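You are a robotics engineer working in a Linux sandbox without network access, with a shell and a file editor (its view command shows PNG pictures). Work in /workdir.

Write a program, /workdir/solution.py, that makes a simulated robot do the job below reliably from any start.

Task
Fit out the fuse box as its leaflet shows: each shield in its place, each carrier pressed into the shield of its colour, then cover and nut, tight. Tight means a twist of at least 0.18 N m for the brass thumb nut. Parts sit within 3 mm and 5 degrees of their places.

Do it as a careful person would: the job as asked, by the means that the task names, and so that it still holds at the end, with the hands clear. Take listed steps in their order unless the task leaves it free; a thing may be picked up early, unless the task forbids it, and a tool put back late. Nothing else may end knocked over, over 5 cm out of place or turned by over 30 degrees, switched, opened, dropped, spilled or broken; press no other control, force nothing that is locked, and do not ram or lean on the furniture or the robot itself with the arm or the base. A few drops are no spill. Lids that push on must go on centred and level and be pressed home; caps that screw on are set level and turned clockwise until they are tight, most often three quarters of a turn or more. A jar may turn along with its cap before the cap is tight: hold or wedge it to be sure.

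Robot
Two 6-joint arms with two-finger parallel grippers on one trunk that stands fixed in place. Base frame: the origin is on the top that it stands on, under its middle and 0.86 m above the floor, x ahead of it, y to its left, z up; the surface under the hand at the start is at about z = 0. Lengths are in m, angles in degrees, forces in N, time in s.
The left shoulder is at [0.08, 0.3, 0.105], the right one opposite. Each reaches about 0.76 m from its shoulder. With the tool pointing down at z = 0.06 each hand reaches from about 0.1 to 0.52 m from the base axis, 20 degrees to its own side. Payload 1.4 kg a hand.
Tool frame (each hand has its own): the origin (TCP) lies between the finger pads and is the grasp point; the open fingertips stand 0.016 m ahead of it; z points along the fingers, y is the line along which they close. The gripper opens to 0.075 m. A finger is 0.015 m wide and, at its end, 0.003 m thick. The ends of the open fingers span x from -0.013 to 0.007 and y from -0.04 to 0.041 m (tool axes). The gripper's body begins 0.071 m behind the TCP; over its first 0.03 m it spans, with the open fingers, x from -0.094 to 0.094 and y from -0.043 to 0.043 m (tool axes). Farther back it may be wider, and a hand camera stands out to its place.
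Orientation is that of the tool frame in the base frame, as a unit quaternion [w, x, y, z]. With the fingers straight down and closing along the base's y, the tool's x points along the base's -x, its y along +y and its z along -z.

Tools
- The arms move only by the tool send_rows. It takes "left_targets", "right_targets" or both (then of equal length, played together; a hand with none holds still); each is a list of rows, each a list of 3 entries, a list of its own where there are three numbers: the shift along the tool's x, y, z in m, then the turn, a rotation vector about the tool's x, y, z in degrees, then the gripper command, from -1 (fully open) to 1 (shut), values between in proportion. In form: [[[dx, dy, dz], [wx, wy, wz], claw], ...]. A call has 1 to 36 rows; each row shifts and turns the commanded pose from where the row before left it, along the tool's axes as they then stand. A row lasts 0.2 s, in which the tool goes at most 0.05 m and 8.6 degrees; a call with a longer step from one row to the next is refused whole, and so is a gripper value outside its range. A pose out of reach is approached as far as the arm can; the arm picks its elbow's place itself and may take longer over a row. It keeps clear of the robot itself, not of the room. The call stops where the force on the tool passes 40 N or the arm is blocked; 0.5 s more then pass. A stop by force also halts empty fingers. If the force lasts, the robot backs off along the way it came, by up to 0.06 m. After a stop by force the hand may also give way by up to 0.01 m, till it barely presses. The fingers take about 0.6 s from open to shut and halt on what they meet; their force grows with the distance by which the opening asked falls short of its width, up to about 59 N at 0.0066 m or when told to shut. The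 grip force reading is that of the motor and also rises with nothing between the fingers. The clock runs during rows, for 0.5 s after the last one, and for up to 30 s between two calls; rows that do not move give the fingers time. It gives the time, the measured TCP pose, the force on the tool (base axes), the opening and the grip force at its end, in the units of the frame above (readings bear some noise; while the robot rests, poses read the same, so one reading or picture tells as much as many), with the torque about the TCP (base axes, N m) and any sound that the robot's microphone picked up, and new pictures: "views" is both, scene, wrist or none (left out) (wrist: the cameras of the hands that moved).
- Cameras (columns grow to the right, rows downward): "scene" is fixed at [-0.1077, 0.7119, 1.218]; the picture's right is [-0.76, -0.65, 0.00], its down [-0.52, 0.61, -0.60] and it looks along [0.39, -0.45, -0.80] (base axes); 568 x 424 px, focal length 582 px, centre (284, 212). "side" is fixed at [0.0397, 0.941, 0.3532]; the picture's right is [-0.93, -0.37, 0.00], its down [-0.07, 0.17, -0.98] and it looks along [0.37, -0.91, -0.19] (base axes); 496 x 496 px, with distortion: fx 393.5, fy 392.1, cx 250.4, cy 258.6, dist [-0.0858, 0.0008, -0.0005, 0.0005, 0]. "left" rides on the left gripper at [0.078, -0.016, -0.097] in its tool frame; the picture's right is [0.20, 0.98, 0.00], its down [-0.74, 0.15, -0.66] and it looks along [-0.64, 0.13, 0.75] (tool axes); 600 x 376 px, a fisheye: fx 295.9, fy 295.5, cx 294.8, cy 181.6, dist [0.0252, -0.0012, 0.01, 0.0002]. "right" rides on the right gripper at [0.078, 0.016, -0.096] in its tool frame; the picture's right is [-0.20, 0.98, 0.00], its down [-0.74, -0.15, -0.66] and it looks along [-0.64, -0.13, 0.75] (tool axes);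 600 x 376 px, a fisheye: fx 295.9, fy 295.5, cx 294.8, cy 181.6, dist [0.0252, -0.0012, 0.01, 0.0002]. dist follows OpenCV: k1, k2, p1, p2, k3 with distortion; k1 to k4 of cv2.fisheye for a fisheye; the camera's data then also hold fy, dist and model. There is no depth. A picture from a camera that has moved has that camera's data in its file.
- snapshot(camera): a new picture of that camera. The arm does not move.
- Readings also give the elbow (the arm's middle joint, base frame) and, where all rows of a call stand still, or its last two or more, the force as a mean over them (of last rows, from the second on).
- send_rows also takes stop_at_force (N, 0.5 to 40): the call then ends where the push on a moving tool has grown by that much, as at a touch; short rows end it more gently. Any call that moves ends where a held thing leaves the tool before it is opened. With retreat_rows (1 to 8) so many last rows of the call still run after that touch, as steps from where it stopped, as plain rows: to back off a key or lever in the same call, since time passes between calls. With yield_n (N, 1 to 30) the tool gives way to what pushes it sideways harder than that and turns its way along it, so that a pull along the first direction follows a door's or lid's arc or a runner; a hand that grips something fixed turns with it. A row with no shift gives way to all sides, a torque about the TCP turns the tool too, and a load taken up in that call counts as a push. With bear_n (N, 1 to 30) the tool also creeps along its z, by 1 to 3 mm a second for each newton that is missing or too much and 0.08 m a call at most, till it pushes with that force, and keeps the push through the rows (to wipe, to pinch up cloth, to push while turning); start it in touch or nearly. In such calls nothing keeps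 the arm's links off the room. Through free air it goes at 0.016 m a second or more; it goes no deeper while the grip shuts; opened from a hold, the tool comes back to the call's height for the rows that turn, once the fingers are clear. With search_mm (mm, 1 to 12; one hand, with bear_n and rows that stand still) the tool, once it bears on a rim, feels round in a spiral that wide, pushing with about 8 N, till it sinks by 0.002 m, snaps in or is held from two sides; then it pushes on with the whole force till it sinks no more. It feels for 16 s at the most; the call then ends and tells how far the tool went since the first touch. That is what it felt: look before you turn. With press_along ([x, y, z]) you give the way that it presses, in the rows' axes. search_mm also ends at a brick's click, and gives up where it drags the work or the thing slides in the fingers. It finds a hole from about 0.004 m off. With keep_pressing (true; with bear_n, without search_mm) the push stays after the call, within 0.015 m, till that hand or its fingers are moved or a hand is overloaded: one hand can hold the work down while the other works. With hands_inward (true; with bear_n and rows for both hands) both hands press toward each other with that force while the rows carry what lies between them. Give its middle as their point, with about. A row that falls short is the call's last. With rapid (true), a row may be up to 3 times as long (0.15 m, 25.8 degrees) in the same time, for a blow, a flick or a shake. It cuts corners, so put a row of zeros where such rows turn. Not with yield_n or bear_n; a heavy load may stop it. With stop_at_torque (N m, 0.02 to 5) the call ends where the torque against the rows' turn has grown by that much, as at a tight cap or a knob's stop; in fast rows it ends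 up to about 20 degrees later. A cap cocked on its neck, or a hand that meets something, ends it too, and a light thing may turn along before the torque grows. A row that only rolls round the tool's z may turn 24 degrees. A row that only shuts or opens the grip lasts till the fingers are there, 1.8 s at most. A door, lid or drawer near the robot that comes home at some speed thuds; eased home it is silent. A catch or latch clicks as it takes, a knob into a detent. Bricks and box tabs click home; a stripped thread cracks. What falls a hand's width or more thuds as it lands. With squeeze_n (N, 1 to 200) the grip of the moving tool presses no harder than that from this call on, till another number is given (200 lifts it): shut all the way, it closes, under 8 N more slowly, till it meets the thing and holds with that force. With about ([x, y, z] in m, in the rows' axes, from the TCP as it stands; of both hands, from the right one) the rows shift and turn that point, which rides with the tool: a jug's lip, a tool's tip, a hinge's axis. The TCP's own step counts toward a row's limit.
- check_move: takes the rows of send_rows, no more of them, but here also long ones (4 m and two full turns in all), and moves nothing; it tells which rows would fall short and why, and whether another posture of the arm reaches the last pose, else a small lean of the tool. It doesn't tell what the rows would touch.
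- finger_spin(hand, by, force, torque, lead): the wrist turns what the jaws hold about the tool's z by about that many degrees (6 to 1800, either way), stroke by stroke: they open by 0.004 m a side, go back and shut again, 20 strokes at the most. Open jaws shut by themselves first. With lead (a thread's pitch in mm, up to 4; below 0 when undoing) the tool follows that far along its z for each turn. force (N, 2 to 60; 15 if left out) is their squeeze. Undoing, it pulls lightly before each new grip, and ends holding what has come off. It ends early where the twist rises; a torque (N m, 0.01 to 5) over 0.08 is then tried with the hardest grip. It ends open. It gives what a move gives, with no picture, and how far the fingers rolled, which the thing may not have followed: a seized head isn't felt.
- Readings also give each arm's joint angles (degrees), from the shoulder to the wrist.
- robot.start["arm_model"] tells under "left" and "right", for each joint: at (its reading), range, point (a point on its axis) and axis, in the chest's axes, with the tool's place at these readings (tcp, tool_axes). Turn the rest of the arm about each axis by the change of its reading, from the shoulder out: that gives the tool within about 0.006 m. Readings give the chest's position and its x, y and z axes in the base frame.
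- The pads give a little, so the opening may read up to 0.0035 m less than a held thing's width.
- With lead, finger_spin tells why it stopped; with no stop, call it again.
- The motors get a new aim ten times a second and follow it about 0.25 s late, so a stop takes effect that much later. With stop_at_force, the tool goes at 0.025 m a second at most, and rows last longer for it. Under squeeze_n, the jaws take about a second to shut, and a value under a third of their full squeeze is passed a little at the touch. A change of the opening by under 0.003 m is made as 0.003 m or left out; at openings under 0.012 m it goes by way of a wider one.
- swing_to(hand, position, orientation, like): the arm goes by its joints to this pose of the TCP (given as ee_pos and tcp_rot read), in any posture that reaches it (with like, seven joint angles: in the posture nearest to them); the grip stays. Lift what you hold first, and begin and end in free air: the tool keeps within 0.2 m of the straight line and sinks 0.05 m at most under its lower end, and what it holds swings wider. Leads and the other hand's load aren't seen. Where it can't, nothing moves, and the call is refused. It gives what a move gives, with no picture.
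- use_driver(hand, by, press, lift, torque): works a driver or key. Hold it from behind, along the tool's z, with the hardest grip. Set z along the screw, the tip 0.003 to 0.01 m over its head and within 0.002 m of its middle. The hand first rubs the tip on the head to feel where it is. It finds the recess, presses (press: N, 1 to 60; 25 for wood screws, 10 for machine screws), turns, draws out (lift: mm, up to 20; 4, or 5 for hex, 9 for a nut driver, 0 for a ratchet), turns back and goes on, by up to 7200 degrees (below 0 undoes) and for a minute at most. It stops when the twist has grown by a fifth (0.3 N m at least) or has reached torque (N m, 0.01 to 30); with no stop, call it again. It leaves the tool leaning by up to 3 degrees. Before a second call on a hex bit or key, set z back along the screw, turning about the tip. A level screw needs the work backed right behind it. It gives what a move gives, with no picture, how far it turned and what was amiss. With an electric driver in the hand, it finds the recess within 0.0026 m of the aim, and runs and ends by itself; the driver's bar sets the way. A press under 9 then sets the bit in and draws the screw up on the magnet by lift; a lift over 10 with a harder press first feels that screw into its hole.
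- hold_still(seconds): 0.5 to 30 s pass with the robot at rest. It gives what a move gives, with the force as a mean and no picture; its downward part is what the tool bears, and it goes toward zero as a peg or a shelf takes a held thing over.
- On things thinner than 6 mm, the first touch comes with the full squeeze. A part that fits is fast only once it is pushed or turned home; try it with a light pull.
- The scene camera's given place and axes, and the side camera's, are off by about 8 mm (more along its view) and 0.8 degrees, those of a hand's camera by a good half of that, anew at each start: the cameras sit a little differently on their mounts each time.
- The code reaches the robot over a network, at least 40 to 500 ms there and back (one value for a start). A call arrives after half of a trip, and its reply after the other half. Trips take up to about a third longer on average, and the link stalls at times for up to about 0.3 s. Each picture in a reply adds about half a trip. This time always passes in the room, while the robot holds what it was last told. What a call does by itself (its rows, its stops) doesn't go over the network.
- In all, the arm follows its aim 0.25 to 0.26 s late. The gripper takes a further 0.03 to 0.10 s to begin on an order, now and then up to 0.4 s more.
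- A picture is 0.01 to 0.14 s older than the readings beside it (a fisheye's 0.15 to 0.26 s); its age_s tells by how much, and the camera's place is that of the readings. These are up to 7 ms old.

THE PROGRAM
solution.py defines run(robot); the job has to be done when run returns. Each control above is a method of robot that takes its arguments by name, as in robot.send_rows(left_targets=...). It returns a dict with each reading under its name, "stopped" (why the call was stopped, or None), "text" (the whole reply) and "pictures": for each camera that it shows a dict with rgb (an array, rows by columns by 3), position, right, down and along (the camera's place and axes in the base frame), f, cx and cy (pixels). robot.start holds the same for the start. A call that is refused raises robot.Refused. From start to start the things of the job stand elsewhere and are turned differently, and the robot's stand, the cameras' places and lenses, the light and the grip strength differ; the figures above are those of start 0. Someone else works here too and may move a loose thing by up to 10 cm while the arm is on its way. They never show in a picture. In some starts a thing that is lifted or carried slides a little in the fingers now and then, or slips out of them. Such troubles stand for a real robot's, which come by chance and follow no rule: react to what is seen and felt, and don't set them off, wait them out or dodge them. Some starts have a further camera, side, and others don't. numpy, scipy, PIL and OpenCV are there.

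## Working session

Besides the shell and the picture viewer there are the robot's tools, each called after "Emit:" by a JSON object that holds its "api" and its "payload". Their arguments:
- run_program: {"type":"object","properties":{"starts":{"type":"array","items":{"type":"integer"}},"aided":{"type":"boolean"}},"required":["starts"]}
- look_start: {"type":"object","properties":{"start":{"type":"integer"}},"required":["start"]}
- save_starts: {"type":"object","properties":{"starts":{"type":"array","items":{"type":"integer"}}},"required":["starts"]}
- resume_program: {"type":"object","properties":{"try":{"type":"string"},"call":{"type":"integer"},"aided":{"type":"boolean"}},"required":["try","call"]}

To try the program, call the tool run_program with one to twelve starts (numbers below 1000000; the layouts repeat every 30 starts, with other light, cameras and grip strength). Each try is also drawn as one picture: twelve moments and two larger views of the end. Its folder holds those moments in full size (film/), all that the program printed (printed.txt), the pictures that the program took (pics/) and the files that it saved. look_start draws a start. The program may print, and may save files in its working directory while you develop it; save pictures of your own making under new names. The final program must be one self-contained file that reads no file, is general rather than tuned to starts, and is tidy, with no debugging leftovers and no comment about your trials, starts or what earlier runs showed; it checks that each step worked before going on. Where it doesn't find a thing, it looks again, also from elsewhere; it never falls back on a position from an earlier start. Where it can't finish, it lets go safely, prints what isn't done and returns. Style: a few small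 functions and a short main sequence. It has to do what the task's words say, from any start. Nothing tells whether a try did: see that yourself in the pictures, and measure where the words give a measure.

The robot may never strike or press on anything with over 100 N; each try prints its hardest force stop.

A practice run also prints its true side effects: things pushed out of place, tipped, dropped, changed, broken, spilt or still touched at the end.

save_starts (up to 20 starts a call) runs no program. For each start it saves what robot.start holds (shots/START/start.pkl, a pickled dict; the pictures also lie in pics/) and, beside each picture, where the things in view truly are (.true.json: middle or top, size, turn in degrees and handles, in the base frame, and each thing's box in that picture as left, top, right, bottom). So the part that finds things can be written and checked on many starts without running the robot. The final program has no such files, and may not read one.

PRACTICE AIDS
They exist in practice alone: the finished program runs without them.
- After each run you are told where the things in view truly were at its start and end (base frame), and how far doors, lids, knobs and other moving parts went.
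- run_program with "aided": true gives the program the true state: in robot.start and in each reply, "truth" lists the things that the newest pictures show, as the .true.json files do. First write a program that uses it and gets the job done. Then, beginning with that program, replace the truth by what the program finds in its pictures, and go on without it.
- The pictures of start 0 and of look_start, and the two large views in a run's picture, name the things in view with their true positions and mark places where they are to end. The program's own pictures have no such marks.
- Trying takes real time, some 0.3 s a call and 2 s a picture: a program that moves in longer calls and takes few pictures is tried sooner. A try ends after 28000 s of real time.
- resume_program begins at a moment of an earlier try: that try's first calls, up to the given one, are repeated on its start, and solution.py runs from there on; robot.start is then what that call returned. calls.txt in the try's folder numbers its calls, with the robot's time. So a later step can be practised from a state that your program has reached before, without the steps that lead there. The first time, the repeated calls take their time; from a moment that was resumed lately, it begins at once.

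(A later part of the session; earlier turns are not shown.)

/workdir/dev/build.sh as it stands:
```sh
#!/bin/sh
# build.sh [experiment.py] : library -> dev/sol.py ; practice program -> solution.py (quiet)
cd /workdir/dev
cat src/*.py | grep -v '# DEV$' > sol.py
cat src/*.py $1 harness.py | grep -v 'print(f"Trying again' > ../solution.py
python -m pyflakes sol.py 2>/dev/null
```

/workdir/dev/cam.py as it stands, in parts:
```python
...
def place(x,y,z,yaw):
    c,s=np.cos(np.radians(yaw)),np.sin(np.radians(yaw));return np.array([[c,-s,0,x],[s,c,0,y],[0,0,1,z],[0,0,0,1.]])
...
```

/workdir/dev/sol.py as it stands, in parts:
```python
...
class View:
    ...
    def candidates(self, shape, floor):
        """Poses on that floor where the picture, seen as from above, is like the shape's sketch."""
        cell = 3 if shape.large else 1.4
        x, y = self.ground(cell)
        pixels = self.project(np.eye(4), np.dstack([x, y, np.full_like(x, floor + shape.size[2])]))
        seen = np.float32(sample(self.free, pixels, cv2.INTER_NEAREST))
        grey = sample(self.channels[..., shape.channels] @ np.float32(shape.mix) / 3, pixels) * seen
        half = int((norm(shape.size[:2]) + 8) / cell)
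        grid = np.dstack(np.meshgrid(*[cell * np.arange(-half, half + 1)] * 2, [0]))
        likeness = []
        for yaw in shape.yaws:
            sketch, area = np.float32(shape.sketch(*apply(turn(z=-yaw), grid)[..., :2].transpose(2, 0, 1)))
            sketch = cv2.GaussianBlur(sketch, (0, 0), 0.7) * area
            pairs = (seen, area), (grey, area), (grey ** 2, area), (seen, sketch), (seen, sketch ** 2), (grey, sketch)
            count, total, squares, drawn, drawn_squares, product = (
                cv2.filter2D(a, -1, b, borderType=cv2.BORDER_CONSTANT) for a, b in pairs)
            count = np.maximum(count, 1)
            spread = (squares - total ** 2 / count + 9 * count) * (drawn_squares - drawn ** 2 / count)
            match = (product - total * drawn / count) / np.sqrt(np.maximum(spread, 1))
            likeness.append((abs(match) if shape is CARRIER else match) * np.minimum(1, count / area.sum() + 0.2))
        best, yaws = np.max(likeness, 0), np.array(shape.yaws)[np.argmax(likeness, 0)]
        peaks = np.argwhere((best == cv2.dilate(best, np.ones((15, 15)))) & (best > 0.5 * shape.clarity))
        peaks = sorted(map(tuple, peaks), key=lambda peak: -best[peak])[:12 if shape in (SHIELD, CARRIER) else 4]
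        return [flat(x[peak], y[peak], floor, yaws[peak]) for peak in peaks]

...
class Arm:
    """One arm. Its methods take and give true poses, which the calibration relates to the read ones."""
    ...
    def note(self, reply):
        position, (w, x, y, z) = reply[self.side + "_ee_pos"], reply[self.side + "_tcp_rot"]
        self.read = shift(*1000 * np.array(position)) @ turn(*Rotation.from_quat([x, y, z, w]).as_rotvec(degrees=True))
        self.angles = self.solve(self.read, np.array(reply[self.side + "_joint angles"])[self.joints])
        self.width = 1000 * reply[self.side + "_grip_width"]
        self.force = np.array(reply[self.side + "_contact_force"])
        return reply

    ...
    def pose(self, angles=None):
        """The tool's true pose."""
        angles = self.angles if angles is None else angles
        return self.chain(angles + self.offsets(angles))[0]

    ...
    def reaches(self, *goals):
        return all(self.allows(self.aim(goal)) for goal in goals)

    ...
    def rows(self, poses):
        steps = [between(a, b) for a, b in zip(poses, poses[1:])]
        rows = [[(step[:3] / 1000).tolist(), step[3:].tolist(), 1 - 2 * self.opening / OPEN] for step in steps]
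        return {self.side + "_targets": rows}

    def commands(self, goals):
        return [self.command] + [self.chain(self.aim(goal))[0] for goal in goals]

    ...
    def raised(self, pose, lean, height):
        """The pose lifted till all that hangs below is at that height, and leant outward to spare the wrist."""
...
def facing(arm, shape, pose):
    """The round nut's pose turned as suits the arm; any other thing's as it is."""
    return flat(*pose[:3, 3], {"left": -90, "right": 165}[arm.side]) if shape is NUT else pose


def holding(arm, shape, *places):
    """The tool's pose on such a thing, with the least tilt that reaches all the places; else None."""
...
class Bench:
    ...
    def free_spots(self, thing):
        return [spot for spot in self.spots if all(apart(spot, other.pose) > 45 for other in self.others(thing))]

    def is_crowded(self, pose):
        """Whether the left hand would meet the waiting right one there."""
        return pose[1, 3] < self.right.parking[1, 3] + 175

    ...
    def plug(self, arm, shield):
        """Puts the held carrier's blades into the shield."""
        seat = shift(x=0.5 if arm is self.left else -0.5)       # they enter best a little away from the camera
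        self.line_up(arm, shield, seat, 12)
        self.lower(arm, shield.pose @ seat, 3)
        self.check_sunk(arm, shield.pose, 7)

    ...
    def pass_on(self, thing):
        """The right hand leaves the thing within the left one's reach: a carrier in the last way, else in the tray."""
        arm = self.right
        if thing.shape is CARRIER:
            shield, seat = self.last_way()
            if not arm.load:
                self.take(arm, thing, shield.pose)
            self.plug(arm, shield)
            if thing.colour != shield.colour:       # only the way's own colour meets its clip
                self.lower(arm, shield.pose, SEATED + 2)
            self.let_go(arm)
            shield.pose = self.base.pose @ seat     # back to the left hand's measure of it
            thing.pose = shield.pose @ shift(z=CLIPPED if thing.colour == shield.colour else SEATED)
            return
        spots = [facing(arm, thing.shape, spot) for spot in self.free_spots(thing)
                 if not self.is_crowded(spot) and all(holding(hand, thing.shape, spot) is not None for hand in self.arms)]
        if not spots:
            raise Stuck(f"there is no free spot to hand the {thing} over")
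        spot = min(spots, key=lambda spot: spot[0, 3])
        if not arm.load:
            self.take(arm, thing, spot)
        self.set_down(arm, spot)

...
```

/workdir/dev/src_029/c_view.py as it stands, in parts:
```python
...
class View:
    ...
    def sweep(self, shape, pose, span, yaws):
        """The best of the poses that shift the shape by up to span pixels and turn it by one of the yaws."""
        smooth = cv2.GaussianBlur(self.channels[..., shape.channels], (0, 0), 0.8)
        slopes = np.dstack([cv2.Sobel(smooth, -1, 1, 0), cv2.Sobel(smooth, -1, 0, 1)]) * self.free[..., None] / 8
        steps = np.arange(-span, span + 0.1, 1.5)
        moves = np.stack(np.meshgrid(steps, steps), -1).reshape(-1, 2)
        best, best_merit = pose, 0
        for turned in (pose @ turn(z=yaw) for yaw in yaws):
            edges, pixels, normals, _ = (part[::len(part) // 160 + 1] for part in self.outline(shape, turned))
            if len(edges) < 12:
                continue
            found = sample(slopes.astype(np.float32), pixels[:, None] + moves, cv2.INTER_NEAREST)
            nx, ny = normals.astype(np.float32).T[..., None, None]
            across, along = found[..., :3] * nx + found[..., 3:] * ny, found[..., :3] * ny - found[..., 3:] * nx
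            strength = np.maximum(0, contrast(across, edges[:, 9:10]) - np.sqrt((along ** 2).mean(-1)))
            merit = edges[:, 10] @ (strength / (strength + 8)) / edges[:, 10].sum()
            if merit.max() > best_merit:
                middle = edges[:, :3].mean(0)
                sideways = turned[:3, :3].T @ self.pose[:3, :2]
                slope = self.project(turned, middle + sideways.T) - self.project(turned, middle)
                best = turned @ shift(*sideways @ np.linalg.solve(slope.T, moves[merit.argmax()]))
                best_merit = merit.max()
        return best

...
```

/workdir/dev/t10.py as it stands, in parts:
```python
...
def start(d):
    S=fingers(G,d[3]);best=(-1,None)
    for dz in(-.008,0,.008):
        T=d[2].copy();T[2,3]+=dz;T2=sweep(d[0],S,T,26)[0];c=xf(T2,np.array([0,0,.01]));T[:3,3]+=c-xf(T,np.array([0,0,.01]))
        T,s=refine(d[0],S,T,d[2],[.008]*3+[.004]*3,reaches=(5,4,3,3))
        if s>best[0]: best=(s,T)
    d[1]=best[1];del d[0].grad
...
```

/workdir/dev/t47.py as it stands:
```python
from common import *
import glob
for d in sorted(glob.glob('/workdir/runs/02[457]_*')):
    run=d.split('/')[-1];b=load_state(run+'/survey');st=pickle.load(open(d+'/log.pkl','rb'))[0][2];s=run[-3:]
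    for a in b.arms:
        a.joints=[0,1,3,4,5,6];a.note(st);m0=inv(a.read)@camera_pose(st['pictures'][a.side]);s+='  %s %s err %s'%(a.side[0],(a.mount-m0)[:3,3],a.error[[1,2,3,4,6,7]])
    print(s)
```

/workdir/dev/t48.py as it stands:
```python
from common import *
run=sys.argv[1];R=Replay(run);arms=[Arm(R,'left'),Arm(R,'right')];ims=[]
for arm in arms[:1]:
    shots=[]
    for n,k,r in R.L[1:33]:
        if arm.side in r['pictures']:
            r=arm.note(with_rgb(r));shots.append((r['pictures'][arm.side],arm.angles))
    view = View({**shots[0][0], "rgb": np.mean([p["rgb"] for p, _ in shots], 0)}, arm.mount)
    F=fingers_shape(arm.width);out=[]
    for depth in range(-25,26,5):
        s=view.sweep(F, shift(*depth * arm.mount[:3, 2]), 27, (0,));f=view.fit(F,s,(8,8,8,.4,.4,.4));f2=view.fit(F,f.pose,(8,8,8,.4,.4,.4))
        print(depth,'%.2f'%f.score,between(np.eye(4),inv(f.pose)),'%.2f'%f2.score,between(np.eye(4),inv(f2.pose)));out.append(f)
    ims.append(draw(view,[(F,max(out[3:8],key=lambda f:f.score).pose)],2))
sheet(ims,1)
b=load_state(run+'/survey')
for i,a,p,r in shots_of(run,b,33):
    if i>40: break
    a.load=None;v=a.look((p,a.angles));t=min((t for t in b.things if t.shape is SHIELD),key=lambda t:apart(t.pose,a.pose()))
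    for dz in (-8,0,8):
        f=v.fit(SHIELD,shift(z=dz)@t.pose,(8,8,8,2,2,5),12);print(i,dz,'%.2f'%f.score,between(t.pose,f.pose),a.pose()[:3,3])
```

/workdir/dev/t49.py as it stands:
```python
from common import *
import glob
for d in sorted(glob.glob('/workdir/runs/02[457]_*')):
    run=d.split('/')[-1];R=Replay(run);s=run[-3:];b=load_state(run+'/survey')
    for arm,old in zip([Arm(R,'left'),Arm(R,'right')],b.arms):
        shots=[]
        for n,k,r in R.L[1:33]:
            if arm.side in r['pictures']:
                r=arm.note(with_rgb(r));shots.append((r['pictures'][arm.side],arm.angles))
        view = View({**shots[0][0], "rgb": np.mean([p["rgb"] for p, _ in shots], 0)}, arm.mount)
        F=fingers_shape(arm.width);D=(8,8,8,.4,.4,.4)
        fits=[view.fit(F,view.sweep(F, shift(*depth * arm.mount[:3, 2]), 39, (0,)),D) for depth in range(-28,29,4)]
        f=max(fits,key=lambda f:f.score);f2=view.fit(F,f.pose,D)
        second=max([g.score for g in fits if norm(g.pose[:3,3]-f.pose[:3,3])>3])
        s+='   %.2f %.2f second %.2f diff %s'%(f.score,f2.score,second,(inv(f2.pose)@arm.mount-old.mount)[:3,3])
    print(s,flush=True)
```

```bash
cd /workdir/dev; cat src/g_fallen.py src/h_job.py; cat harness.py
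```

```text
# ---------------------------------------------------------------- a shield or carrier that has gone astray

BARE = {SHIELD: SHIELD, CARRIER: bare_carrier_shape()}
TUMBLES = [turn(z=yaw) @ turn(x=roll) @ turn(y=pitch)
           for roll, yaws, pitches in ((0, 180, 16), (45, 360, 4), (90, 90, 4))
           for yaw in range(0, yaws, 15) for pitch in np.arange(pitches) * 360 / pitches]
FLIPS = turn(), turn(z=180)

Goal = namedtuple("Goal", "bonus arms tilt place final")
Move = namedtuple("Move", "merit arm pose grip goal")


def tinted(view, colour):
    """Where the view has that colour."""
    red, green, blue = np.moveaxis(view.rgb, 2, 0)
    return np.float32(view.free) * {
        "red": (red > 1.9 * green) & (red > 50),
        "yellow": (green > 2.2 * blue) & (green > 0.68 * red) & (red > 60),
        "blue": (blue > 1.25 * green) & (blue > 25),
        "white": (blue > 0.72 * red) & (red > 0.8 * blue) & (red > 70)}[colour]


def patches(view, tint, shape, base):
    """The places of the patches of the tint, at the height of such a thing that lies there."""
    x, y = view.ground(2)
    along, across, _ = np.moveaxis(apply(inv(base.pose), np.dstack([x, y, 0 * x])), 2, 0)
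    places = np.dstack([x, y, 5 + 0.4 * shape.size[2] + DECK * within(along, across + 14, 130, 60)])
    share = sample(tint, view.project(np.eye(4), places))
    excess = cv2.GaussianBlur(share, (0, 0), 4.5) - cv2.GaussianBlur(share, (0, 0), 14)
    peaks = (excess == cv2.dilate(excess, np.ones((9, 9)))) & (excess > 0.2)
    return places[peaks & within(x - 290, y - 20, 210, 330)]


def rate(views, tints, shape, pose, doubt, spans):
    """Fits the shape to each view in turn, and tells how well its edges and colour agree with them, and its pose."""
    body = shape.body(0.75)
    for span in spans:
        ratings = []
        for view, tint in zip(views, tints):
            fit = view.fit(BARE[shape], pose, [doubt] * 6, span)
            seen = view.in_sight(fit.pose, body)
            share = sample(tint, view.project(fit.pose, body)[None])[0][seen].sum() / max(seen.sum(), 25)
            discord = norm(between(pose @ shape.middle, fit.pose @ shape.middle)) / 12
            ratings.append(fit.score * share * min(1, fit.count / 55) / (1 + discord ** 2))
            pose = fit.pose if fit.score > 0.3 else pose
    return np.mean(ratings), pose


def guesses(view, tint, shape, place):
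    """The ratings and poses of such a thing that lies at that place in any way, the likeliest first."""
    poses = view.sweep(BARE[shape], [shift(*place) @ tumble @ inv(shape.middle) for tumble in TUMBLES], 15)[:24]
    return sorted((rate([view], [tint], shape, pose, 8, (0, 0)) for pose in poses), key=lambda pair: -pair[0])


def gap(boxes, points):
    """How far the points stay out of the boxes; below zero, how deep they are in."""
    return np.maximum(boxes[:, 0] - points[:, None], points[:, None] - boxes[:, 1]).max(2).min()


def leeway(things, points):
    """How far the points stay from the table and from the things."""
    return min(points[:, 2].min(), *(gap(thing.shape.boxes, apply(inv(thing.pose), points)) for thing in things))


def inspect(bench, thing, middle):
    """Looks at a spot from three sides, and tells the best rating of a pose of the thing there, and that pose."""
    arm, shape, edge = bench.nearer(middle), thing.shape, bench.right.parking[1, 3]
    poses = [flat(*middle[:2, 3], 122, yaw) @ shift(x=-35) @ pointing_down() for yaw in (0, -70, 70, -35, 35, -105)]
    for pose in poses:
        pose[:2, 3] = np.clip(pose[:2, 3], (150, edge + 20), (400, 310))
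    views = list(islice(bench.views((arm, pose) for pose in poses if (pose @ arm.mount)[1, 3] > edge), 3))
    tints, found = [tinted(view, thing.colour) for view in views], []
    for k, (view, tint) in enumerate(zip(views, tints), 1):
        for place in patches(view, tint, shape, bench.base):
            if apart(shift(*place), middle) < 45:
                found += [rate(views[k:] + views[:k], tints[k:] + tints[:k], shape, pose, 3, (21, 6, 0))
                          for _, pose in guesses(view, tint, shape, place)[:10]]
    solids = [other for other in bench.others(thing)        # the light cover may have been knocked aside
              if other.shape is not COVER or thing.colour == "white"]
    found = [(rating, pose) for rating, pose in found if leeway(solids, apply(pose, shape.body(0.75))) > -3]
    rating, pose = max(found, key=lambda pair: pair[0], default=(0, middle))
    along, across = between(bench.base.pose, pose @ shape.middle)[:2]
    if thing.colour == "white" and within(along, across + 52, 122, 16):     # the label's print fits almost any pose
        rating -= 0.15
    if shape is SHIELD and slant(pose) > 90:        # its two faces are alike
        pose = pose @ shift(z=shape.size[2]) @ turn(y=180)
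    note('inspect', thing, middle[:3, 3], '-> %.2f' % rating, (pose @ shift(z=shape.size[2] / 2))[:3, 3], 'slant %.0f' % slant(pose), true_of(thing, pose))  # DEV
    for view in views: show(view, BARE[shape], view.fit(BARE[shape], pose, [3] * 6, 6).pose)  # DEV
    return rating, pose


def find_astray(bench, thing):
    """Finds a shield or carrier however it lies. The longer the search lasts, the poorer a match will do."""
    shape, best = thing.shape, (0, None)
    known = [other.pose @ other.shape.middle for other in bench.others(thing) if other.colour == thing.colour]
    for count, view in enumerate(bench.outlooks(thing.pose)):
        tint = tinted(view, thing.colour)
        found = [guesses(view, tint, shape, place)[0] for place in patches(view, tint, shape, bench.base)]
        note('find', thing, ['%.2f %s' % (r, (p @ shape.middle)[:3, 3]) for r, p in found if r > 0.3])  # DEV
        for middle in best_first((rating - apart(pose, thing.pose) / 500, pose @ shape.middle)
                                 for rating, pose in found if rating > 0.35):
            if best[0] < 0.42 and all(norm((middle - place)[:3, 3]) > 17 for place in known):
                known.append(middle)
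                best = max(best, inspect(bench, thing, middle), key=lambda pair: pair[0])
        if best[0] > max(0.25, 0.42 - 0.02 * count):
            thing.pose, thing.astray = best[1], True
            return
    raise Stuck(f"the {thing} is nowhere to be seen")


def room_boxes(things):
    """What the palm keeps out of: the trays, the racks, and whatever stands beyond them."""
    (x, y), (rack_x, rack_y) = (np.mean([thing.pose[:2, 3] for thing in things if thing.shape is shape], 0)
                                for shape in (SHIELD, CARRIER))
    return np.array([[(0, -500, -50), (700, 500, 10)], [(x + 175, -500, 0), (700, 500, 100)],
                     [(rack_x - 170, rack_y - 70, 0), (rack_x + 130, rack_y + 70, 28)],
                     [(0, -700, 0), (700, y - 300, 200)]])


def merit(bench, thing, tool, opening):
    """How good a pose of the open hand is: clear of everything, but little tilted, and not tried in vain before."""
    fingers = np.linspace(FINGER[[0, 1, 2, 3]], FINGER[[7, 6, 8, 8]], 9).reshape(-1, 3) + (0, opening / 2, 0)
    fingers, palm = apply(tool, np.vstack([fingers, fingers * (1, -1, 1)])), apply(tool, PALM)
    others = bench.others(thing)
    return (min(3, leeway(others, fingers), leeway(others, palm) - 8, gap(bench.room, palm) - 6)
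            - (slant(tool @ pointing_down()) / 70) ** 2 - 8 * sum(norm(between(tool, old)) < 25 for old in thing.tried))


def can_work(bench, arm, tool):
    """Whether the hand gets to that pose from above, with some tilt to spare."""
    return (not (arm is bench.left and bench.is_crowded(tool))
            and arm.reaches(*(shift(z=up) @ tool @ turn(y=spare) for up in (0, 35) for spare in (-4, 4)))
            and any(arm.reaches(arm.raised(tool, lean, CLEAR + 25)) for lean in LEANS))


def best_move(bench, thing, lying, goals):
    """The best way to take the thing, if it lies so, to one of the goals."""
    shape, moves = thing.shape, []
    beyond = shape.middle[2, 3] - shape.size[2] + GRIPS[shape].depth
    for arm, flip, across, pitch in product(bench.arms, FLIPS, (0, 90), range(0, 360, 6)):
        grip = shape.middle @ turn(z=across + 180 * (arm is bench.right)) @ turn(y=pitch) @ shift(z=beyond - TIP)
        pose, opening = lying @ flip, shape.girth(inv(grip)) + GRIPS[shape].margin
        near = [goal for goal in goals if arm in goal.arms and not (across and goal.final)
                and slant(goal.place @ grip @ pointing_down()) < goal.tilt]
        if near and slant(pose @ grip @ pointing_down()) < 60 and arm.reaches(pose @ grip):
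            first = merit(bench, thing, pose @ grip, opening)
            moves += [Move(first + merit(bench, thing, goal.place @ grip, opening) + goal.bonus, arm, pose, grip, goal)
                      for goal in near if first > -45]
    return next((move for move in sorted(moves, key=lambda move: -move.merit)
                 if all(can_work(bench, move.arm, pose @ move.grip) for pose in (move.goal.place, move.pose))), None)


def goals_for(bench, thing, seat):
    """The ways that the thing can go into, and the poses in the shield tray that lead on to them or tip it over."""
    shape = thing.shape
    ways = [Goal(4, [bench.left], 20, level(seat), True)]
    rests = [level(spot) for spot in bench.free_spots(thing)]
    if shape is CARRIER:
        ways.append(Goal(4, [bench.right], 66, level(bench.last_way()[0].pose), True))
        ways = [way._replace(place=way.place @ shift(z=SEATED + 2)) for way in ways]
        x, y = np.mean([spot[:2, 3] for spot in bench.spots], 0)
        rests = [flat(x + dx, y - 10, 0, yaw) for dx, yaw in product((-30, 30), (-60, -45, -30, 135, 150, 165))]
    goals = list(ways)
    for rest in rests:
        poses = [rest @ tip @ turn(y=90 * (shape is CARRIER)) @ inv(shape.middle)
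                 for tip in (turn(), turn(y=40), turn(y=-40), turn(x=50), turn(x=-50))]
        poses = [shift(z=TRAY - apply(pose, shape.body(1))[:, 2].min()) @ pose for pose in poses]
        onward = best_move(bench, thing, poses[0], ways)
        bonus = 9 * np.tanh((onward.merit - 10) / 9) if onward else -9
        goals += [Goal(bonus + 2 * (pose is poses[0]), bench.arms, 45, pose @ flip, False)
                  for pose in poses for flip in FLIPS]
    return goals


def pick_up(bench, thing, seat):
    """Gets the thing into a hand that can set it in its seat or, a carrier, in the last way; by stages if need be."""
    goals = goals_for(bench, thing, seat)
    while move := best_move(bench, thing, stance(thing.pose), goals):
        note('move', thing, '%.1f' % move.merit, move.arm.side, 'tilts %.0f %.0f' % (slant(move.pose @ move.grip @ pointing_down()), slant(move.goal.place @ move.grip @ pointing_down())), 'girth', thing.shape.girth(inv(move.grip)), 'to', move.goal.place[:3, 3], 'slant %.0f' % slant(move.goal.place), 'final' * move.goal.final)  # DEV
        if move.pose[:3, 1] @ thing.pose[:3, 1] < 0:
            thing.pose = thing.pose @ turn(z=180)
        thing.tried.append(move.pose @ move.grip)
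        bench.seize(move.arm, thing, move.grip)
        thing.tried, thing.astray = [], False
        if move.goal.final:
            return
        bench.set_down(move.arm, move.goal.place)
        find_astray(bench, thing)
        goals = [goal for goal in goals if goal.final or goal.bonus > move.goal.bonus + 1]
    raise Amiss(f"the {thing} lies where no hand can take it on from", thing)


# ---------------------------------------------------------------- the steps of the leaflet

NUT_SEAT = shift(z=COVER.size[2])
NUT_WIDTH = 25
STUD = 7.5      # how far the stud stands out of the cover
PITCH = 1       # of the stud's thread


def is_at(thing, place, height):
    return apart(thing.pose, place) < 4.5 and between(place, thing.pose)[2] < height


def check_seated(bench, thing, seat, most):
    """Looks whether a thing that was just let go sits level in its seat on the base."""
    view = bench.look(bench.left)
    bench.refit(view, thing, (3, 3, 3, 3, 3, 3), 8, 0.3)
    bench.refit(view, bench.base, KNOWN, 0, 0.25)
    offset = inv(bench.base.pose @ seat) @ thing.pose
    note('PLACED', thing, between(np.eye(4), offset), true_rel(thing, bench.base, seat))  # DEV
    if slant(offset) > 3.5 or not is_at(thing, bench.base.pose @ seat, most):
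        raise Amiss(f"the {thing} does not sit in its place")
    bench.base.parts[thing] = seat


def fit_shield(bench, shield, x):
    arm, base = bench.left, bench.base
    bench.fetch(shield, base.pose @ shift(x=x))
    bench.line_up(arm, base, shift(x=x + 0.8), 4)
    bench.settle(arm, base.pose @ shift(x=x + 0.8), (2, 0), 0.7)
    check_seated(bench, shield, shift(x=x), 3)


def push_home(arm):
    """Pushes straight down, slowly and firmly, and tells whether a clip was heard to snap."""
    reply = arm.slide(*[(0, 0, -down) for down in np.arange(2, 36, 1.5)], stop_at_force=27)
    return "snap" in str(reply.get("heard"))


def press_top(bench, carrier, shield):
    """A carrier that jammed in the grip is free to right itself under the shut fingertips."""
    arm = bench.left
    above = shift(z=GRIPS[CARRIER].depth) @ level(shield.pose) @ holding(arm, CARRIER, shield.pose)
    arm.steer(shift(z=12) @ above)
    arm.grip(0)
    arm.steer(shift(z=5) @ above)
    snapped = push_home(arm)
    note('   pressed', between(shield.pose, arm.pose() @ shift(z=TIP + CARRIER.size[2]) @ pointing_down()), arm.force, snapped)  # DEV
    arm.rise(25)
    arm.grip(OPEN)
    if not snapped:
        bench.refit(bench.look(arm), carrier, (1, 1, 4, 1, 1, 1), 10, 0.3)
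        if not is_at(carrier, shield.pose, SEATED + 3):
            raise Amiss(f"the {carrier} is not home")


def fit_carrier(bench, carrier, shield):
    arm = bench.left
    bench.fetch(carrier, shield.pose)
    if not is_at(carrier, shield.pose, 7):          # one that is in its clip would lift the base if pulled
        bench.plug(arm, shield)
    snapped = push_home(arm)
    note('   pushed', between(shield.pose, arm.pose() @ arm.grasp), arm.force, snapped)  # DEV
    bench.let_go(arm)
    carrier.pose = shield.pose @ shift(z=SEATED)
    if not snapped:
        press_top(bench, carrier, shield)
    note('PLACED', carrier, between(shield.pose, carrier.pose))  # DEV
    bench.base.parts[carrier] = bench.base.parts[shield] @ shift(z=SEATED)


def fit_cover(bench, cover):
    arm, base, seat = bench.left, bench.base, np.eye(4)
    arm.opening = OPEN                              # the cover will hide most of the base, so that is measured first
    bench.go(arm, level(base.pose) @ shift(z=82) @ pointing_down())
    bench.refit(bench.look(arm), base, NEAR, 12)
    bench.fetch(cover, base.pose)
    bench.line_up(arm, base, seat, 38, KNOWN)
    place = base.pose @ shift(y=-0.4)
    for height in (34, 28, 23, 19, 15, 12, 6):
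        bench.lower(arm, place, height)
        bench.check_sunk(arm, place, height + 4)
    bench.settle(arm, place, (0, -1), 2)
    check_seated(bench, cover, seat, 2.5)


def thread_takes(arm):
    """Turns the nut where it rests, and tells whether it then withstands a light pull."""
    rest = arm.pose() @ arm.grasp
    arm.follow([rest @ flat(0, 0, -0.5, -yaw) @ inv(arm.grasp) for yaw in range(5, 41, 5)])
    arm.slide((0, 0, 3), (0, 0, 6.5))
    note('   pull', between(rest, arm.pose() @ arm.grasp), arm.force)  # DEV
    return arm.force[2] < -4.5


def start_nut(bench, nut):
    """Sets the nut on the stud and starts it on the thread."""
    arm, base = bench.left, bench.base
    bench.fetch(nut, base.pose @ NUT_SEAT)
    if is_at(nut, base.pose @ NUT_SEAT, STUD + 3):      # one that is on the thread would lift the base if pulled
        seat = level(nut.pose) @ shift(z=-STUD)
    else:
        bench.line_up(arm, base, NUT_SEAT, STUD)
        seat = level(base.pose) @ NUT_SEAT
    eye = between(seat, arm.camera(arm.angles))[:3]
    for aside in (0, 0, 2, -2):
        for height in (2, 1.5, -1):
            bench.lower(arm, seat @ shift(x=aside), STUD + height)
        arm.press(3)
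        arm.renew_command()
        error = bench.height(arm, seat) - STUD
        if thread_takes(arm):
            arm.slide((0, 0, -3), (0, 0, -5.5))
            arm.load, base.parts[nut] = None, NUT_SEAT @ shift(z=STUD - 1.5)
            return
        seat = seat @ shift(*error * eye / eye[2])      # the touch tells the distance that a picture tells poorly
        arm.renew_command()
    raise Amiss("the thread has not taken the nut")


class Wrench:
    """Turns the nut with the left wrist. The readings err differently at each yaw, so the nut's place is kept for each."""

    def __init__(self, bench, nut):
        self.bench, self.nut, self.arm = bench, nut, bench.left
        self.seat = level(bench.base.pose) @ NUT_SEAT
        self.height = between(NUT_SEAT, bench.base.parts[nut])[2]
        self.arm.grip(NUT_WIDTH + GRIPS[NUT].margin)
        self.yaws, self.places = np.linspace(-45, 135, 4), np.zeros((4, 2))
        if apart(self.arm.pose(), self.seat) > 12:
            bench.go(self.arm, shift(z=15) @ self.tool(0))
        last = next((yaw for yaw in (-45, -30, -15) if self.arm.clears(self.arc(yaw - 8, 20))), 0)
        first = next((yaw for yaw in (135, 105, 75) if self.arm.clears(self.arc(yaw + 8, 20))), 45)
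        self.yaws = np.linspace(last, first, 4)
        for k, yaw in enumerate(self.yaws):
            self.places[k:] += self.drift(yaw, 3, 8 if k else 15)
        note('   strokes', self.yaws, self.places.ravel())  # DEV

    def tool(self, yaw):
        x, y = (np.interp(yaw, self.yaws, values) for values in self.places.T)
        return self.seat @ flat(x, y, self.height / 2 + 5, yaw) @ pointing_down() @ shift(z=-TIP)

    def yaw(self):
        return heading(inv(self.seat) @ self.arm.pose() @ pointing_down())

    def arc(self, last, step, sink=0):
        shares = np.linspace(0, 1, int(np.clip(abs(self.yaw() - last) / step, 0, 35)) + 2)[1:]
        return [shift(z=-sink * share) @ self.tool(self.yaw() + share * (last - self.yaw())) for share in shares]

    def drift(self, yaw, doubt, span):
        """Turns the open hand to that yaw, and tells how far the nut shows from its place there."""
        self.arm.follow(self.arc(yaw, 20), rapid=True)
        self.arm.steer(self.arm.goal)
        self.nut.pose = expected = self.tool(yaw) @ shift(z=TIP + 5 - self.height / 2) @ pointing_down()
        self.bench.refit(self.bench.look(self.arm), self.nut, (doubt, doubt, 0.1, 0.3, 0.3, 1), span, 0.3)
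        return (inv(self.seat) @ (self.nut.pose - expected))[:2, 3]

    def stroke(self, torque):
        """Gives the nut one turn of the wrist, and tells whether it resisted with that torque."""
        arm, opening = self.arm, NUT_WIDTH + GRIPS[NUT].margin
        drift = self.drift(self.yaws[-1], 1.5, 6)
        self.places += drift
        if norm(drift) > 0.7:
            arm.steer(self.tool(self.yaws[-1]))
        arm.grip(0, squeeze_n=200)
        if abs(arm.width - NUT_WIDTH) > 3.5:
            arm.grip(opening)
            raise Amiss("the fingers did not close well on the nut", self.nut)
        reply = arm.follow(self.arc(self.yaws[0], 5, 2.5), stop_at_torque=torque)
        self.height = max(0, self.height - PITCH * (self.yaws[-1] - self.yaw()) / 360)
        self.bench.base.parts[self.nut] = NUT_SEAT @ shift(z=self.height)
        note('   stroke %.1f %.2f' % (self.height, torque), drift, bool(reply["stopped"]), reply["left_moment"], arm.force, '%.0f' % self.yaw(), reply.get("heard"), true_rel(self.nut, self.bench.base, NUT_SEAT))  # DEV
        arm.grip(opening)
        if reply["stopped"]:
            arm.renew_command()
        return "torque" in (reply["stopped"] or "")


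def fit_nut(bench, nut):
    """The nut is tight once it is down on the cover and has stopped two strokes running."""
    if nut not in bench.base.parts:
        start_nut(bench, nut)
    wrench, stops, torque = Wrench(bench, nut), 0, 0.32
    for _ in range(int(3400 / np.ptp(wrench.yaws))):
        stops = stops + 1 if wrench.stroke(torque) else 0
        if stops >= 2 and wrench.height < 2:
            bench.left.rise(30)
            return
        if wrench.height == 0:                      # N m; a weak grip may slip before the higher torques
            torque = max(0.22, torque - 0.025)
    raise Amiss("the nut is not tight")


def run(robot):
    bench = Bench(robot)
    to_do = [f"{part} {way}" for part in ("shield", "carrier") for way in range(1, 7)] + ["cover", "nut"]
    try:
        bench.look_round()
        save_state('survey', bench)  # DEV
        shields = []
        for way, (colour, x) in enumerate(WAYS, 1):
            shields.append(bench.claim(SHIELD, colour))
            bench.persist(fit_shield, shields[-1], x)
            to_do.remove(f"shield {way}")
        save_state('shields', bench)  # DEV
        for way in (3, 2, 1, 5, 4, 6):      # no carrier on the camera's side of the next one, where that can be helped
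            bench.persist(fit_carrier, bench.claim(CARRIER, WAYS[way - 1][0]), shields[way - 1])
            to_do.remove(f"carrier {way}")
        save_state('carriers', bench)  # DEV
        for name, shape, step in ("cover", COVER, fit_cover), ("nut", NUT, fit_nut):
            bench.persist(step, bench.claim(shape))
            to_do.remove(name)
            save_state(name, bench)  # DEV
    except (Amiss, Stuck, robot.Refused) as trouble:
        print(f"Stopped: {trouble}.")
    bench.withdraw()
    print("Not done: " + ", ".join(to_do) + "." if to_do else "The fuse box is fitted out.")

# practice only: records every call of the robot
import pickle as _pickle, time as _time, traceback as _tb, io as _io, os as _os
np.set_printoptions(precision=1,suppress=True,linewidth=200)
class Recorder:
    def __init__(s,robot):
        s._r=robot;s.start=robot.start;s.Refused=robot.Refused;s.log=[('start',{},robot.start)];s.truth={}
    def __getattr__(s,name):
        f=getattr(s._r,name)
        def call(**k):
            r=f(**k);s.log.append((name,k,r));return r
        return call
    def save(s):
        out=[]
        for name,k,r in s.log:
            r=dict(r)
            if name!='start': r['pictures']={c:{a:b for a,b in p.items() if a!='rgb'} for c,p in r.get('pictures',{}).items()}
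            out.append((name,k,r))
        _pickle.dump(out,open('log.pkl','wb'))
def save_state(name,obj):
    class P(_pickle.Pickler):
        def persistent_id(s,o):
            if isinstance(o,Shape): return NAMES.get(o)
            if isinstance(o,Recorder): return 'robot'
            if isinstance(o,type) and o.__name__ in globals() and globals()[o.__name__] is o and o.__module__==Shape.__module__: return 'class '+o.__name__
    P(open(name+'.state','wb')).dump(obj);note('state',name,'after call',len(REC.log)-1)
def load_state(path,robot):
    class U(_pickle.Unpickler):
        def persistent_load(s,k):
            return robot if k=='robot' else globals()[k[6:]] if k.startswith('class ') else {n:S for S,n in NAMES.items()}[k]
    return U(open('/workdir/runs/'+path+'.state','rb')).load()
def note(*a):
    with open('notes.txt','a') as f: print('[%d]'%(len(REC.log)-1),*a,file=f)
_main=run
def run(robot):
    global REC
    REC=rec=Recorder(robot);t=_time.time()
    try: _main(rec)
    except Exception: _tb.print_exc()
    finally: rec.save();print('calls',len(rec.log),'cpu',round(_time.process_time()),'real',round(_time.time()-t))
def show(view,S,T):
    if not hasattr(view,'dev'):
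        view.dev=cv2.resize((255*(view.rgb.clip(0,255)/255.)**0.7).astype(np.uint8),None,fx=2,fy=2,interpolation=cv2.INTER_CUBIC)[...,::-1].copy();view.n=len(REC.log)-1
    for u in (view.outline(S,T)[1]+0.5)*2-0.5: cv2.circle(view.dev,tuple(np.rint(u*16).astype(int)),13,(0,255,0),-1,cv2.LINE_AA,4)
    cv2.imwrite('v%03d.jpg'%view.n,view.dev)
def true_rel(thing,anchor,seat):
    for n,k,r in REC.log[::-1]:
        t=[t for t in r.get('truth',[]) if t['name'].endswith('base')]
        if t: base=flat(t[0]['centre'][0]*1000,t[0]['centre'][1]*1000,36,t[0]['yaw'])@shift(y=13.4);break
    else: return ''
    if anchor.shape is SHIELD: seat=shift(x=min((x for _,x in WAYS),key=lambda x:apart(base@shift(x=x),anchor.pose)))
    r=[r for n,k,r in REC.log if r.get('truth')][-1]
    c=[np.r_[between(base@seat,flat(t['centre'][0]*1000,t['centre'][1]*1000,t['foot_top_z'][0]*1000,t.get('yaw',0)))[[0,1,2,5]],t['tilt']] for t in r['truth'] if t['name'].endswith(NAMES[thing.shape]) and t['name'].startswith(thing.colour)]
    return 'TRUE %s'%min(c,key=lambda v:norm(v[:2])) if c else 'TRUE unseen'
SKIP={'stopped','text','time','pictures','truth','arm_model','chest position','chest axes'}
def sounds():
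    r=REC.log[-1][2]
    return [k+': '+str(v) for k,v in r.items() if k not in SKIP and not k.startswith(('left_','right_')) and 'joints allow' not in k]
def true_of(thing,pose):
    for n,k,r in REC.log[::-1][:8]:
        c=[(norm(1000*np.array(t['centre'][:2])-pose[:2,3]),np.round(1000*np.array(t['centre'])),t['tilt']) for t in r.get('truth',[]) if t['name'].endswith(thing.shape.name) and t['name'].startswith(thing.colour)]
        if c: return 'TRUE %s tilt %s'%min(c,key=lambda v:v[0])[1:]
    return ''
```

```bash
cd /workdir/dev; awk 'length>120{print FILENAME":"FNR": "length": "$0}' sol.py; echo; grep -n "note(\|show(\|save_state\|NAMES\|DEV" sol.py; python - <<'E'
import ast,sys
src=open('sol.py').read()
t=ast.parse(src)
# unused locals / globals
names={}
for n in ast.walk(t):
    if isinstance(n,ast.Name): names.setdefault(n.id,[]).append(type(n.ctx).__name__)
    if isinstance(n,ast.Attribute): names.setdefault(n.attr,[]).append(type(n.ctx).__name__)
for n in ast.walk(t):
    if isinstance(n,(ast.FunctionDef,ast.ClassDef)) and 'Load' not in names.get(n.name,[]): print('unused def',n.name)
    if isinstance(n,(ast.Import,ast.ImportFrom)):
        for a in n.names:
            if (a.asname or a.name) not in names: print('unused import',a.name)
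for k,v in names.items():
    if 'Load' not in v: print('never loaded',k)
for f in ast.walk(t):
    if isinstance(f,ast.FunctionDef):
        st={n.id for n in ast.walk(f) if isinstance(n,ast.Name) and isinstance(n.ctx,ast.Store)}|{a.arg for a in f.args.args}
        ld={n.id for n in ast.walk(f) if isinstance(n,ast.Name) and isinstance(n.ctx,ast.Load)}
        if st-ld-{'_','self'}: print(f.name,st-ld-{'_','self'})
import builtins
defined={n.id for n in ast.walk(t) if isinstance(n,ast.Name) and isinstance(n.ctx,ast.Store)}|{n.name for n in ast.walk(t) if isinstance(n,(ast.FunctionDef,ast.ClassDef))}|{a.arg for n in ast.walk(t) if isinstance(n,ast.arguments) for a in n.args+([n.vararg] if n.vararg else [])+([n.kwarg] if n.kwarg else [])}|{(a.asname or a.name) for n in ast.walk(t) if isinstance(n,(ast.Import,ast.ImportFrom)) for a in n.names}|set(dir(builtins))
print('undefined',{n.id for n in ast.walk(t) if isinstance(n,ast.Name)}-defined)
E
```

```text
sol.py:253: 132: PALM = np.array([*product(range(-93, 8, 20), range(-44, 45, 22), (-71, -101)), *product((-88, -68), (-50, -25, 25, 50), (-44, -58)),
sol.py:358: 125:         slopes = np.float32(np.dstack([cv2.Sobel(smooth, -1, 1, 0), cv2.Sobel(smooth, -1, 0, 1)]) * self.free[..., None] / 8)
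sol.py:560: 124:         return self.reaches(*goals) and "fall short" not in self.robot.check_move(**self.rows(self.commands(goals)))["text"]
sol.py:625: 124:             path = [self.raised(self.pose(), first, height), *(self.raised(pose, last, height) for pose in (*detour, goal))]
sol.py:1051: 122:                  if not self.is_crowded(spot) and all(holding(hand, thing.shape, spot) is not None for hand in self.arms)]
sol.py:1064: 124:             if self.right.load or self.is_crowded(thing.pose) or holding(self.left, thing.shape, thing.pose, place) is None:
sol.py:1398: 123:     """Turns the nut with the left wrist. The readings err differently at each yaw, so the nut's place is kept for each."""

476:        self.note(robot.start)
483:    def note(self, reply):
565:            reply = self.note(self.robot.send_rows(**self.rows(poses[first:first + 37]), **options))
581:            self.note(self.robot.swing_to(hand=self.side, position=position, orientation=[w, x, y, z]))
unused def run
unused def __str__
never loaded _
undefined {'trouble'}
```

```bash
cd /workdir/dev; python - <<'E'
import re
def sub(f,a,b):
    s=open('src/'+f).read(); assert s.count(a)==1,(f,a,s.count(a)); open('src/'+f,'w').write(s.replace(a,b))
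sub('b_shapes.py','''PALM = np.array([*product(range(-93, 8, 20), range(-44, 45, 22), (-71, -101)), *product((-88, -68), (-50, -25, 25, 50), (-44, -58)),
''','''PALM = np.array([*product(range(-93, 8, 20), range(-44, 45, 22), (-71, -101)),
                 *product((-88, -68), (-50, -25, 25, 50), (-44, -58)),
''')
sub('c_view.py','''        slopes = np.float32(np.dstack([cv2.Sobel(smooth, -1, 1, 0), cv2.Sobel(smooth, -1, 0, 1)]) * self.free[..., None] / 8)
''','''        slopes = np.dstack([cv2.Sobel(smooth, -1, 1, 0), cv2.Sobel(smooth, -1, 0, 1)])
        slopes = np.float32(slopes * self.free[..., None] / 8)
''')
sub('c_view.py','drawn_squares, product = (','drawn_squares, overlap = (')
sub('c_view.py','match = (product - total','match = (overlap - total')
sub('d_arm.py','''        return self.reaches(*goals) and "fall short" not in self.robot.check_move(**self.rows(self.commands(goals)))["text"]
''','''        if not self.reaches(*goals):
            return False
        return "fall short" not in self.robot.check_move(**self.rows(self.commands(goals)))["text"]
''')
sub('d_arm.py','''            path = [self.raised(self.pose(), first, height), *(self.raised(pose, last, height) for pose in (*detour, goal))]
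            path += [goal] * exact
''','''            path = [self.raised(self.pose(), first, height)]
            path += [self.raised(pose, last, height) for pose in (*detour, goal)] + [goal] * exact
''')
sub('f_steps.py','''        spots = [facing(arm, thing.shape, spot) for spot in self.free_spots(thing)
                 if not self.is_crowded(spot) and all(holding(hand, thing.shape, spot) is not None for hand in self.arms)]
''','''        spots = [facing(arm, thing.shape, spot) for spot in self.free_spots(thing) if not self.is_crowded(spot)
                 and all(holding(hand, thing.shape, spot) is not None for hand in self.arms)]
''')
sub('f_steps.py','''            if self.right.load or self.is_crowded(thing.pose) or holding(self.left, thing.shape, thing.pose, place) is None:
''','''            if (self.right.load or self.is_crowded(thing.pose)
                    or holding(self.left, thing.shape, thing.pose, place) is None):
''')
sub('f_steps.py','# they enter best a little away from the camera','# a little away from the camera\'s side')
sub('h_job.py','"""Turns the nut with the left wrist. The readings err differently at each yaw, so the nut\'s place is kept for each."""',
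 '"""Turns the nut with the left wrist. As the readings\' error depends on the yaw, so does the nut\'s place."""')
# rename Arm.note -> Arm.record (clearer)
s=open('src/d_arm.py').read()
s=s.replace('self.note(','self.update(').replace('def note(self, reply)','def update(self, reply)')
open('src/d_arm.py','w').write(s)
E
grep -n "\.note(" src/*.py *.py | grep -v "^sol.py" | head
for f in src/*.py; do echo $f; head -3 $f | cut -c1-60 | cat -A | cut -c1-70; echo ...; tail -2 $f | cat -A | cut -c1-70; done
```

```text
common.py:21:                r=arm.note(with_rgb(r));shots.append((r['pictures'][arm.side],arm.angles))
common.py:35:                    a.angles=a.zero;a.note(r);yield i,a,with_rgb(r)['pictures'][a.side],r
nutdata.py:11:                a.joints=[0,1,3,4,5,6];a.note(r);cal=a.camera(a.angles);tool=a.pose();e=a.error;a.error=0*e
slides.py:12:            a.joints=[0,1,3,4,5,6];a.note(r);T=a.pose();tip=apply(T,np.array([0,0,16.]))
t20.py:14:    A.note(r)
t24.py:9:        r=L[i][2];R.angles=R.zero;R.note(r)
t35.py:6:            x.note(r);w=max(w,abs(x.angles-np.array(r[x.side+'_joint angles'])[x.joints]).max())
t47.py:6:        a.joints=[0,1,3,4,5,6];a.note(st);m0=inv(a.read)@camera_pose(st['pictures'][a.side]);s+='  %s %s err %s'%(a.side[0],(a.mount-m0)[:3,3],a.error[[1,2,3,4,6,7]])
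t48.py:7:            r=arm.note(with_rgb(r));shots.append((r['pictures'][arm.side],arm.angles))
t49.py:9:                r=arm.note(with_rgb(r));shots.append((r['pictures'][arm.side],arm.angles))
src/a_poses.py
"""Fits out the fuse box: six shields, six carriers, the cov$
$
Lengths are in mm, angles in degrees, and poses are 4 x 4 ma$
...
    return turn(z=yaw) @ turn(y=180 - tilt)$
$
src/b_shapes.py
$
# ----------------------------------------------------------$
$
...
NAMES = {shape: shape.name for shape in SHAPES}  # DEV$
$
src/c_view.py
$
# ----------------------------------------------------------$
$
...
        red, green, blue = np.median(top, 0)$
        return red > green > 1.4 * blue and np.sum(bore, 2).min() < 0.
src/d_arm.py
$
# ----------------------------------------------------------$
$
...
        self.mount = inv(view.fit(fingers, best.pose, doubt).pose) @ s
$
src/e_survey.py
$
# ----------------------------------------------------------$
$
...
    for thing in things: note('found', thing, thing.pose[:3, 3], '%.0f
    return things$
src/f_steps.py
# ----------------------------------------------------------$
$
Grip = namedtuple("Grip", "depth margin squeeze")$
...
$
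$
src/g_fallen.py
# ----------------------------------------------------------$
$
BARE = {SHIELD: SHIELD, CARRIER: bare_carrier_shape()}$
...
$
$
src/h_job.py
# ----------------------------------------------------------$
$
NUT_SEAT = shift(z=COVER.size[2])$
...
    bench.withdraw()$
    print("Not done: " + ", ".join(to_do) + "." if to_do else "The fus
```

```bash
cd /workdir/dev; sed -i -E 's/\b(arm|a|A|R|x)\.note\(/\1.update(/g' common.py nutdata.py slides.py t20.py t24.py t35.py t47.py t48.py t49.py
python - <<'E'
import glob
fs=sorted(glob.glob('src/*.py'))
for k,f in enumerate(fs):
    s=open(f).read().strip('\n')+'\n'
    if k: s='\n\n'+s
    open(f,'w').write(s)
E
./build.sh; awk 'length>120{print FILENAME":"FNR": "length}' sol.py; python -c "
import ast;ast.parse(open('sol.py').read())
import re
s=open('sol.py').read()
print([m.start() for m in re.finditer('\n\n\n\n',s)], len(s.splitlines()))
"; grep -n "#" sol.py | cut -c1-170; cp sol.py ../solution.py; cd ..; python -c "import solution; print('ok')"; rm -rf __pycache__
```

```text
[] 1495
18:# The leaflet: each way's colour and its distance from the stud, left to right, label in front.
20:DECK = 36       # height of the base's deck
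21:TRAY = 4        # height of a tray's floor
22:TIP = 16        # fingertips ahead of the tool's origin
23:OPEN = 75       # widest opening of the fingers
24:SEATED = -9     # height over the deck of a carrier's blade tips when it is home
25:CLIPPED = 2.5   # and when it stands on the clip of a way of its own colour
26:CLEAR = 100     # height at which things pass over the stud
27:FALLEN = 10     # slant from which on a thing counts as fallen over
42:# ---------------------------------------------------------------- poses
100:# ---------------------------------------------------------------- what the things look like
106:        self.name, self.size = name, size       # half length, half width, height
107:        self.floors = floors                    # heights that it may stand at; the first is that at the start
110:        self.channels, self.clarity = [0, 1, 2], 1      # which of a view's channels show it, and how clearly
259:# ---------------------------------------------------------------- measuring in a picture
340:        crisp = (edges[:, 11] == 0) | (rounding > 0)        # a rounded edge shows only as a silhouette
448:# ---------------------------------------------------------------- the arms
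478:        self.error = np.zeros(11)       # six joint offsets, sag of shoulder and elbow, turn of the camera
484:        self.load = self.grasp = self.source = None     # the thing held, its pose in the tool's frame, where it stood
674:# ---------------------------------------------------------------- finding the things
676:# Where each hand first looks from: x, y, z, yaw, tilt.
684:ROUGH = (12, 12, 12, 3, 3, 6)       # how far a thing may lie from its guess, before the calibration
685:FINE = (5, 5, 1.5, 0.5, 0.5, 5)     # and after it
693:        self.parts = {}                         # what has been fitted to it, and in which seat
694:        self.astray, self.tried = False, []     # whether it has been lost, and the tool's poses that failed to take it
795:# ---------------------------------------------------------------- taking and setting down
800:HELD = (2, 0.3, 2, 0.2, 1.5, 0.2)   # how far a held thing may lie from its guess
801:LOOSE = (5, 5, 3, 1.2, 1.2, 5)      # and one that stands loosely on its blades
802:NEAR = (3, 3, 1.5, 0.7, 0.7, 2)     # and one that was measured before
803:KNOWN = (0.5, 1, 0.5, 0.3, 0.3, 0.5)    # and one that was measured from nearly the same posture
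814:    if arm.side == "right" and shape is CARRIER:    # the last way takes the wrist near to its limit
816:    if arm.side == "right" and shape is NUT:        # it lies near the shoulder, so the hand leans away from that
930:        elif fit.count > 30 or doubt is not KNOWN:      # what is known and hidden stays as it was
1034:        seat = shift(x=0.5 if arm is self.left else -0.5)       # a little away from the camera's side
1051:            if thing.colour != shield.colour:       # only the way's own colour meets its clip
1054:            shield.pose = self.base.pose @ seat     # back to the left hand's measure of it
1081:                if self.left.load and self.left.load.shape in (COVER, NUT):     # these need a fresh look and grip
1103:# ---------------------------------------------------------------- a shield or carrier that has gone astray
1180:    solids = [other for other in bench.others(thing)        # the light cover may have been knocked aside
1185:    if thing.colour == "white" and within(along, across + 52, 122, 16):     # the label's print fits almost any pose
1187:    if shape is SHIELD and slant(pose) > 90:        # its two faces are alike
1291:# ---------------------------------------------------------------- the steps of the leaflet
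1295:STUD = 7.5      # how far the stud stands out of the cover
1296:PITCH = 1       # of the stud's thread
1347:    if not is_at(carrier, shield.pose, 7):          # one that is in its clip would lift the base if pulled
1359:    arm.opening = OPEN                              # the cover will hide most of the base, so that is measured first
1384:    if is_at(nut, base.pose @ NUT_SEAT, STUD + 3):      # one that is on the thread would lift the base if pulled
1400:        seat = seat @ shift(*error * eye / eye[2])      # the touch tells the distance that a picture tells poorly
1471:        if wrench.height == 0:                      # N m; a weak grip may slip before the higher torques
1486:        for way in (3, 2, 1, 5, 4, 6):      # no carrier on the camera's side of the next one, where that can be helped
ok
```

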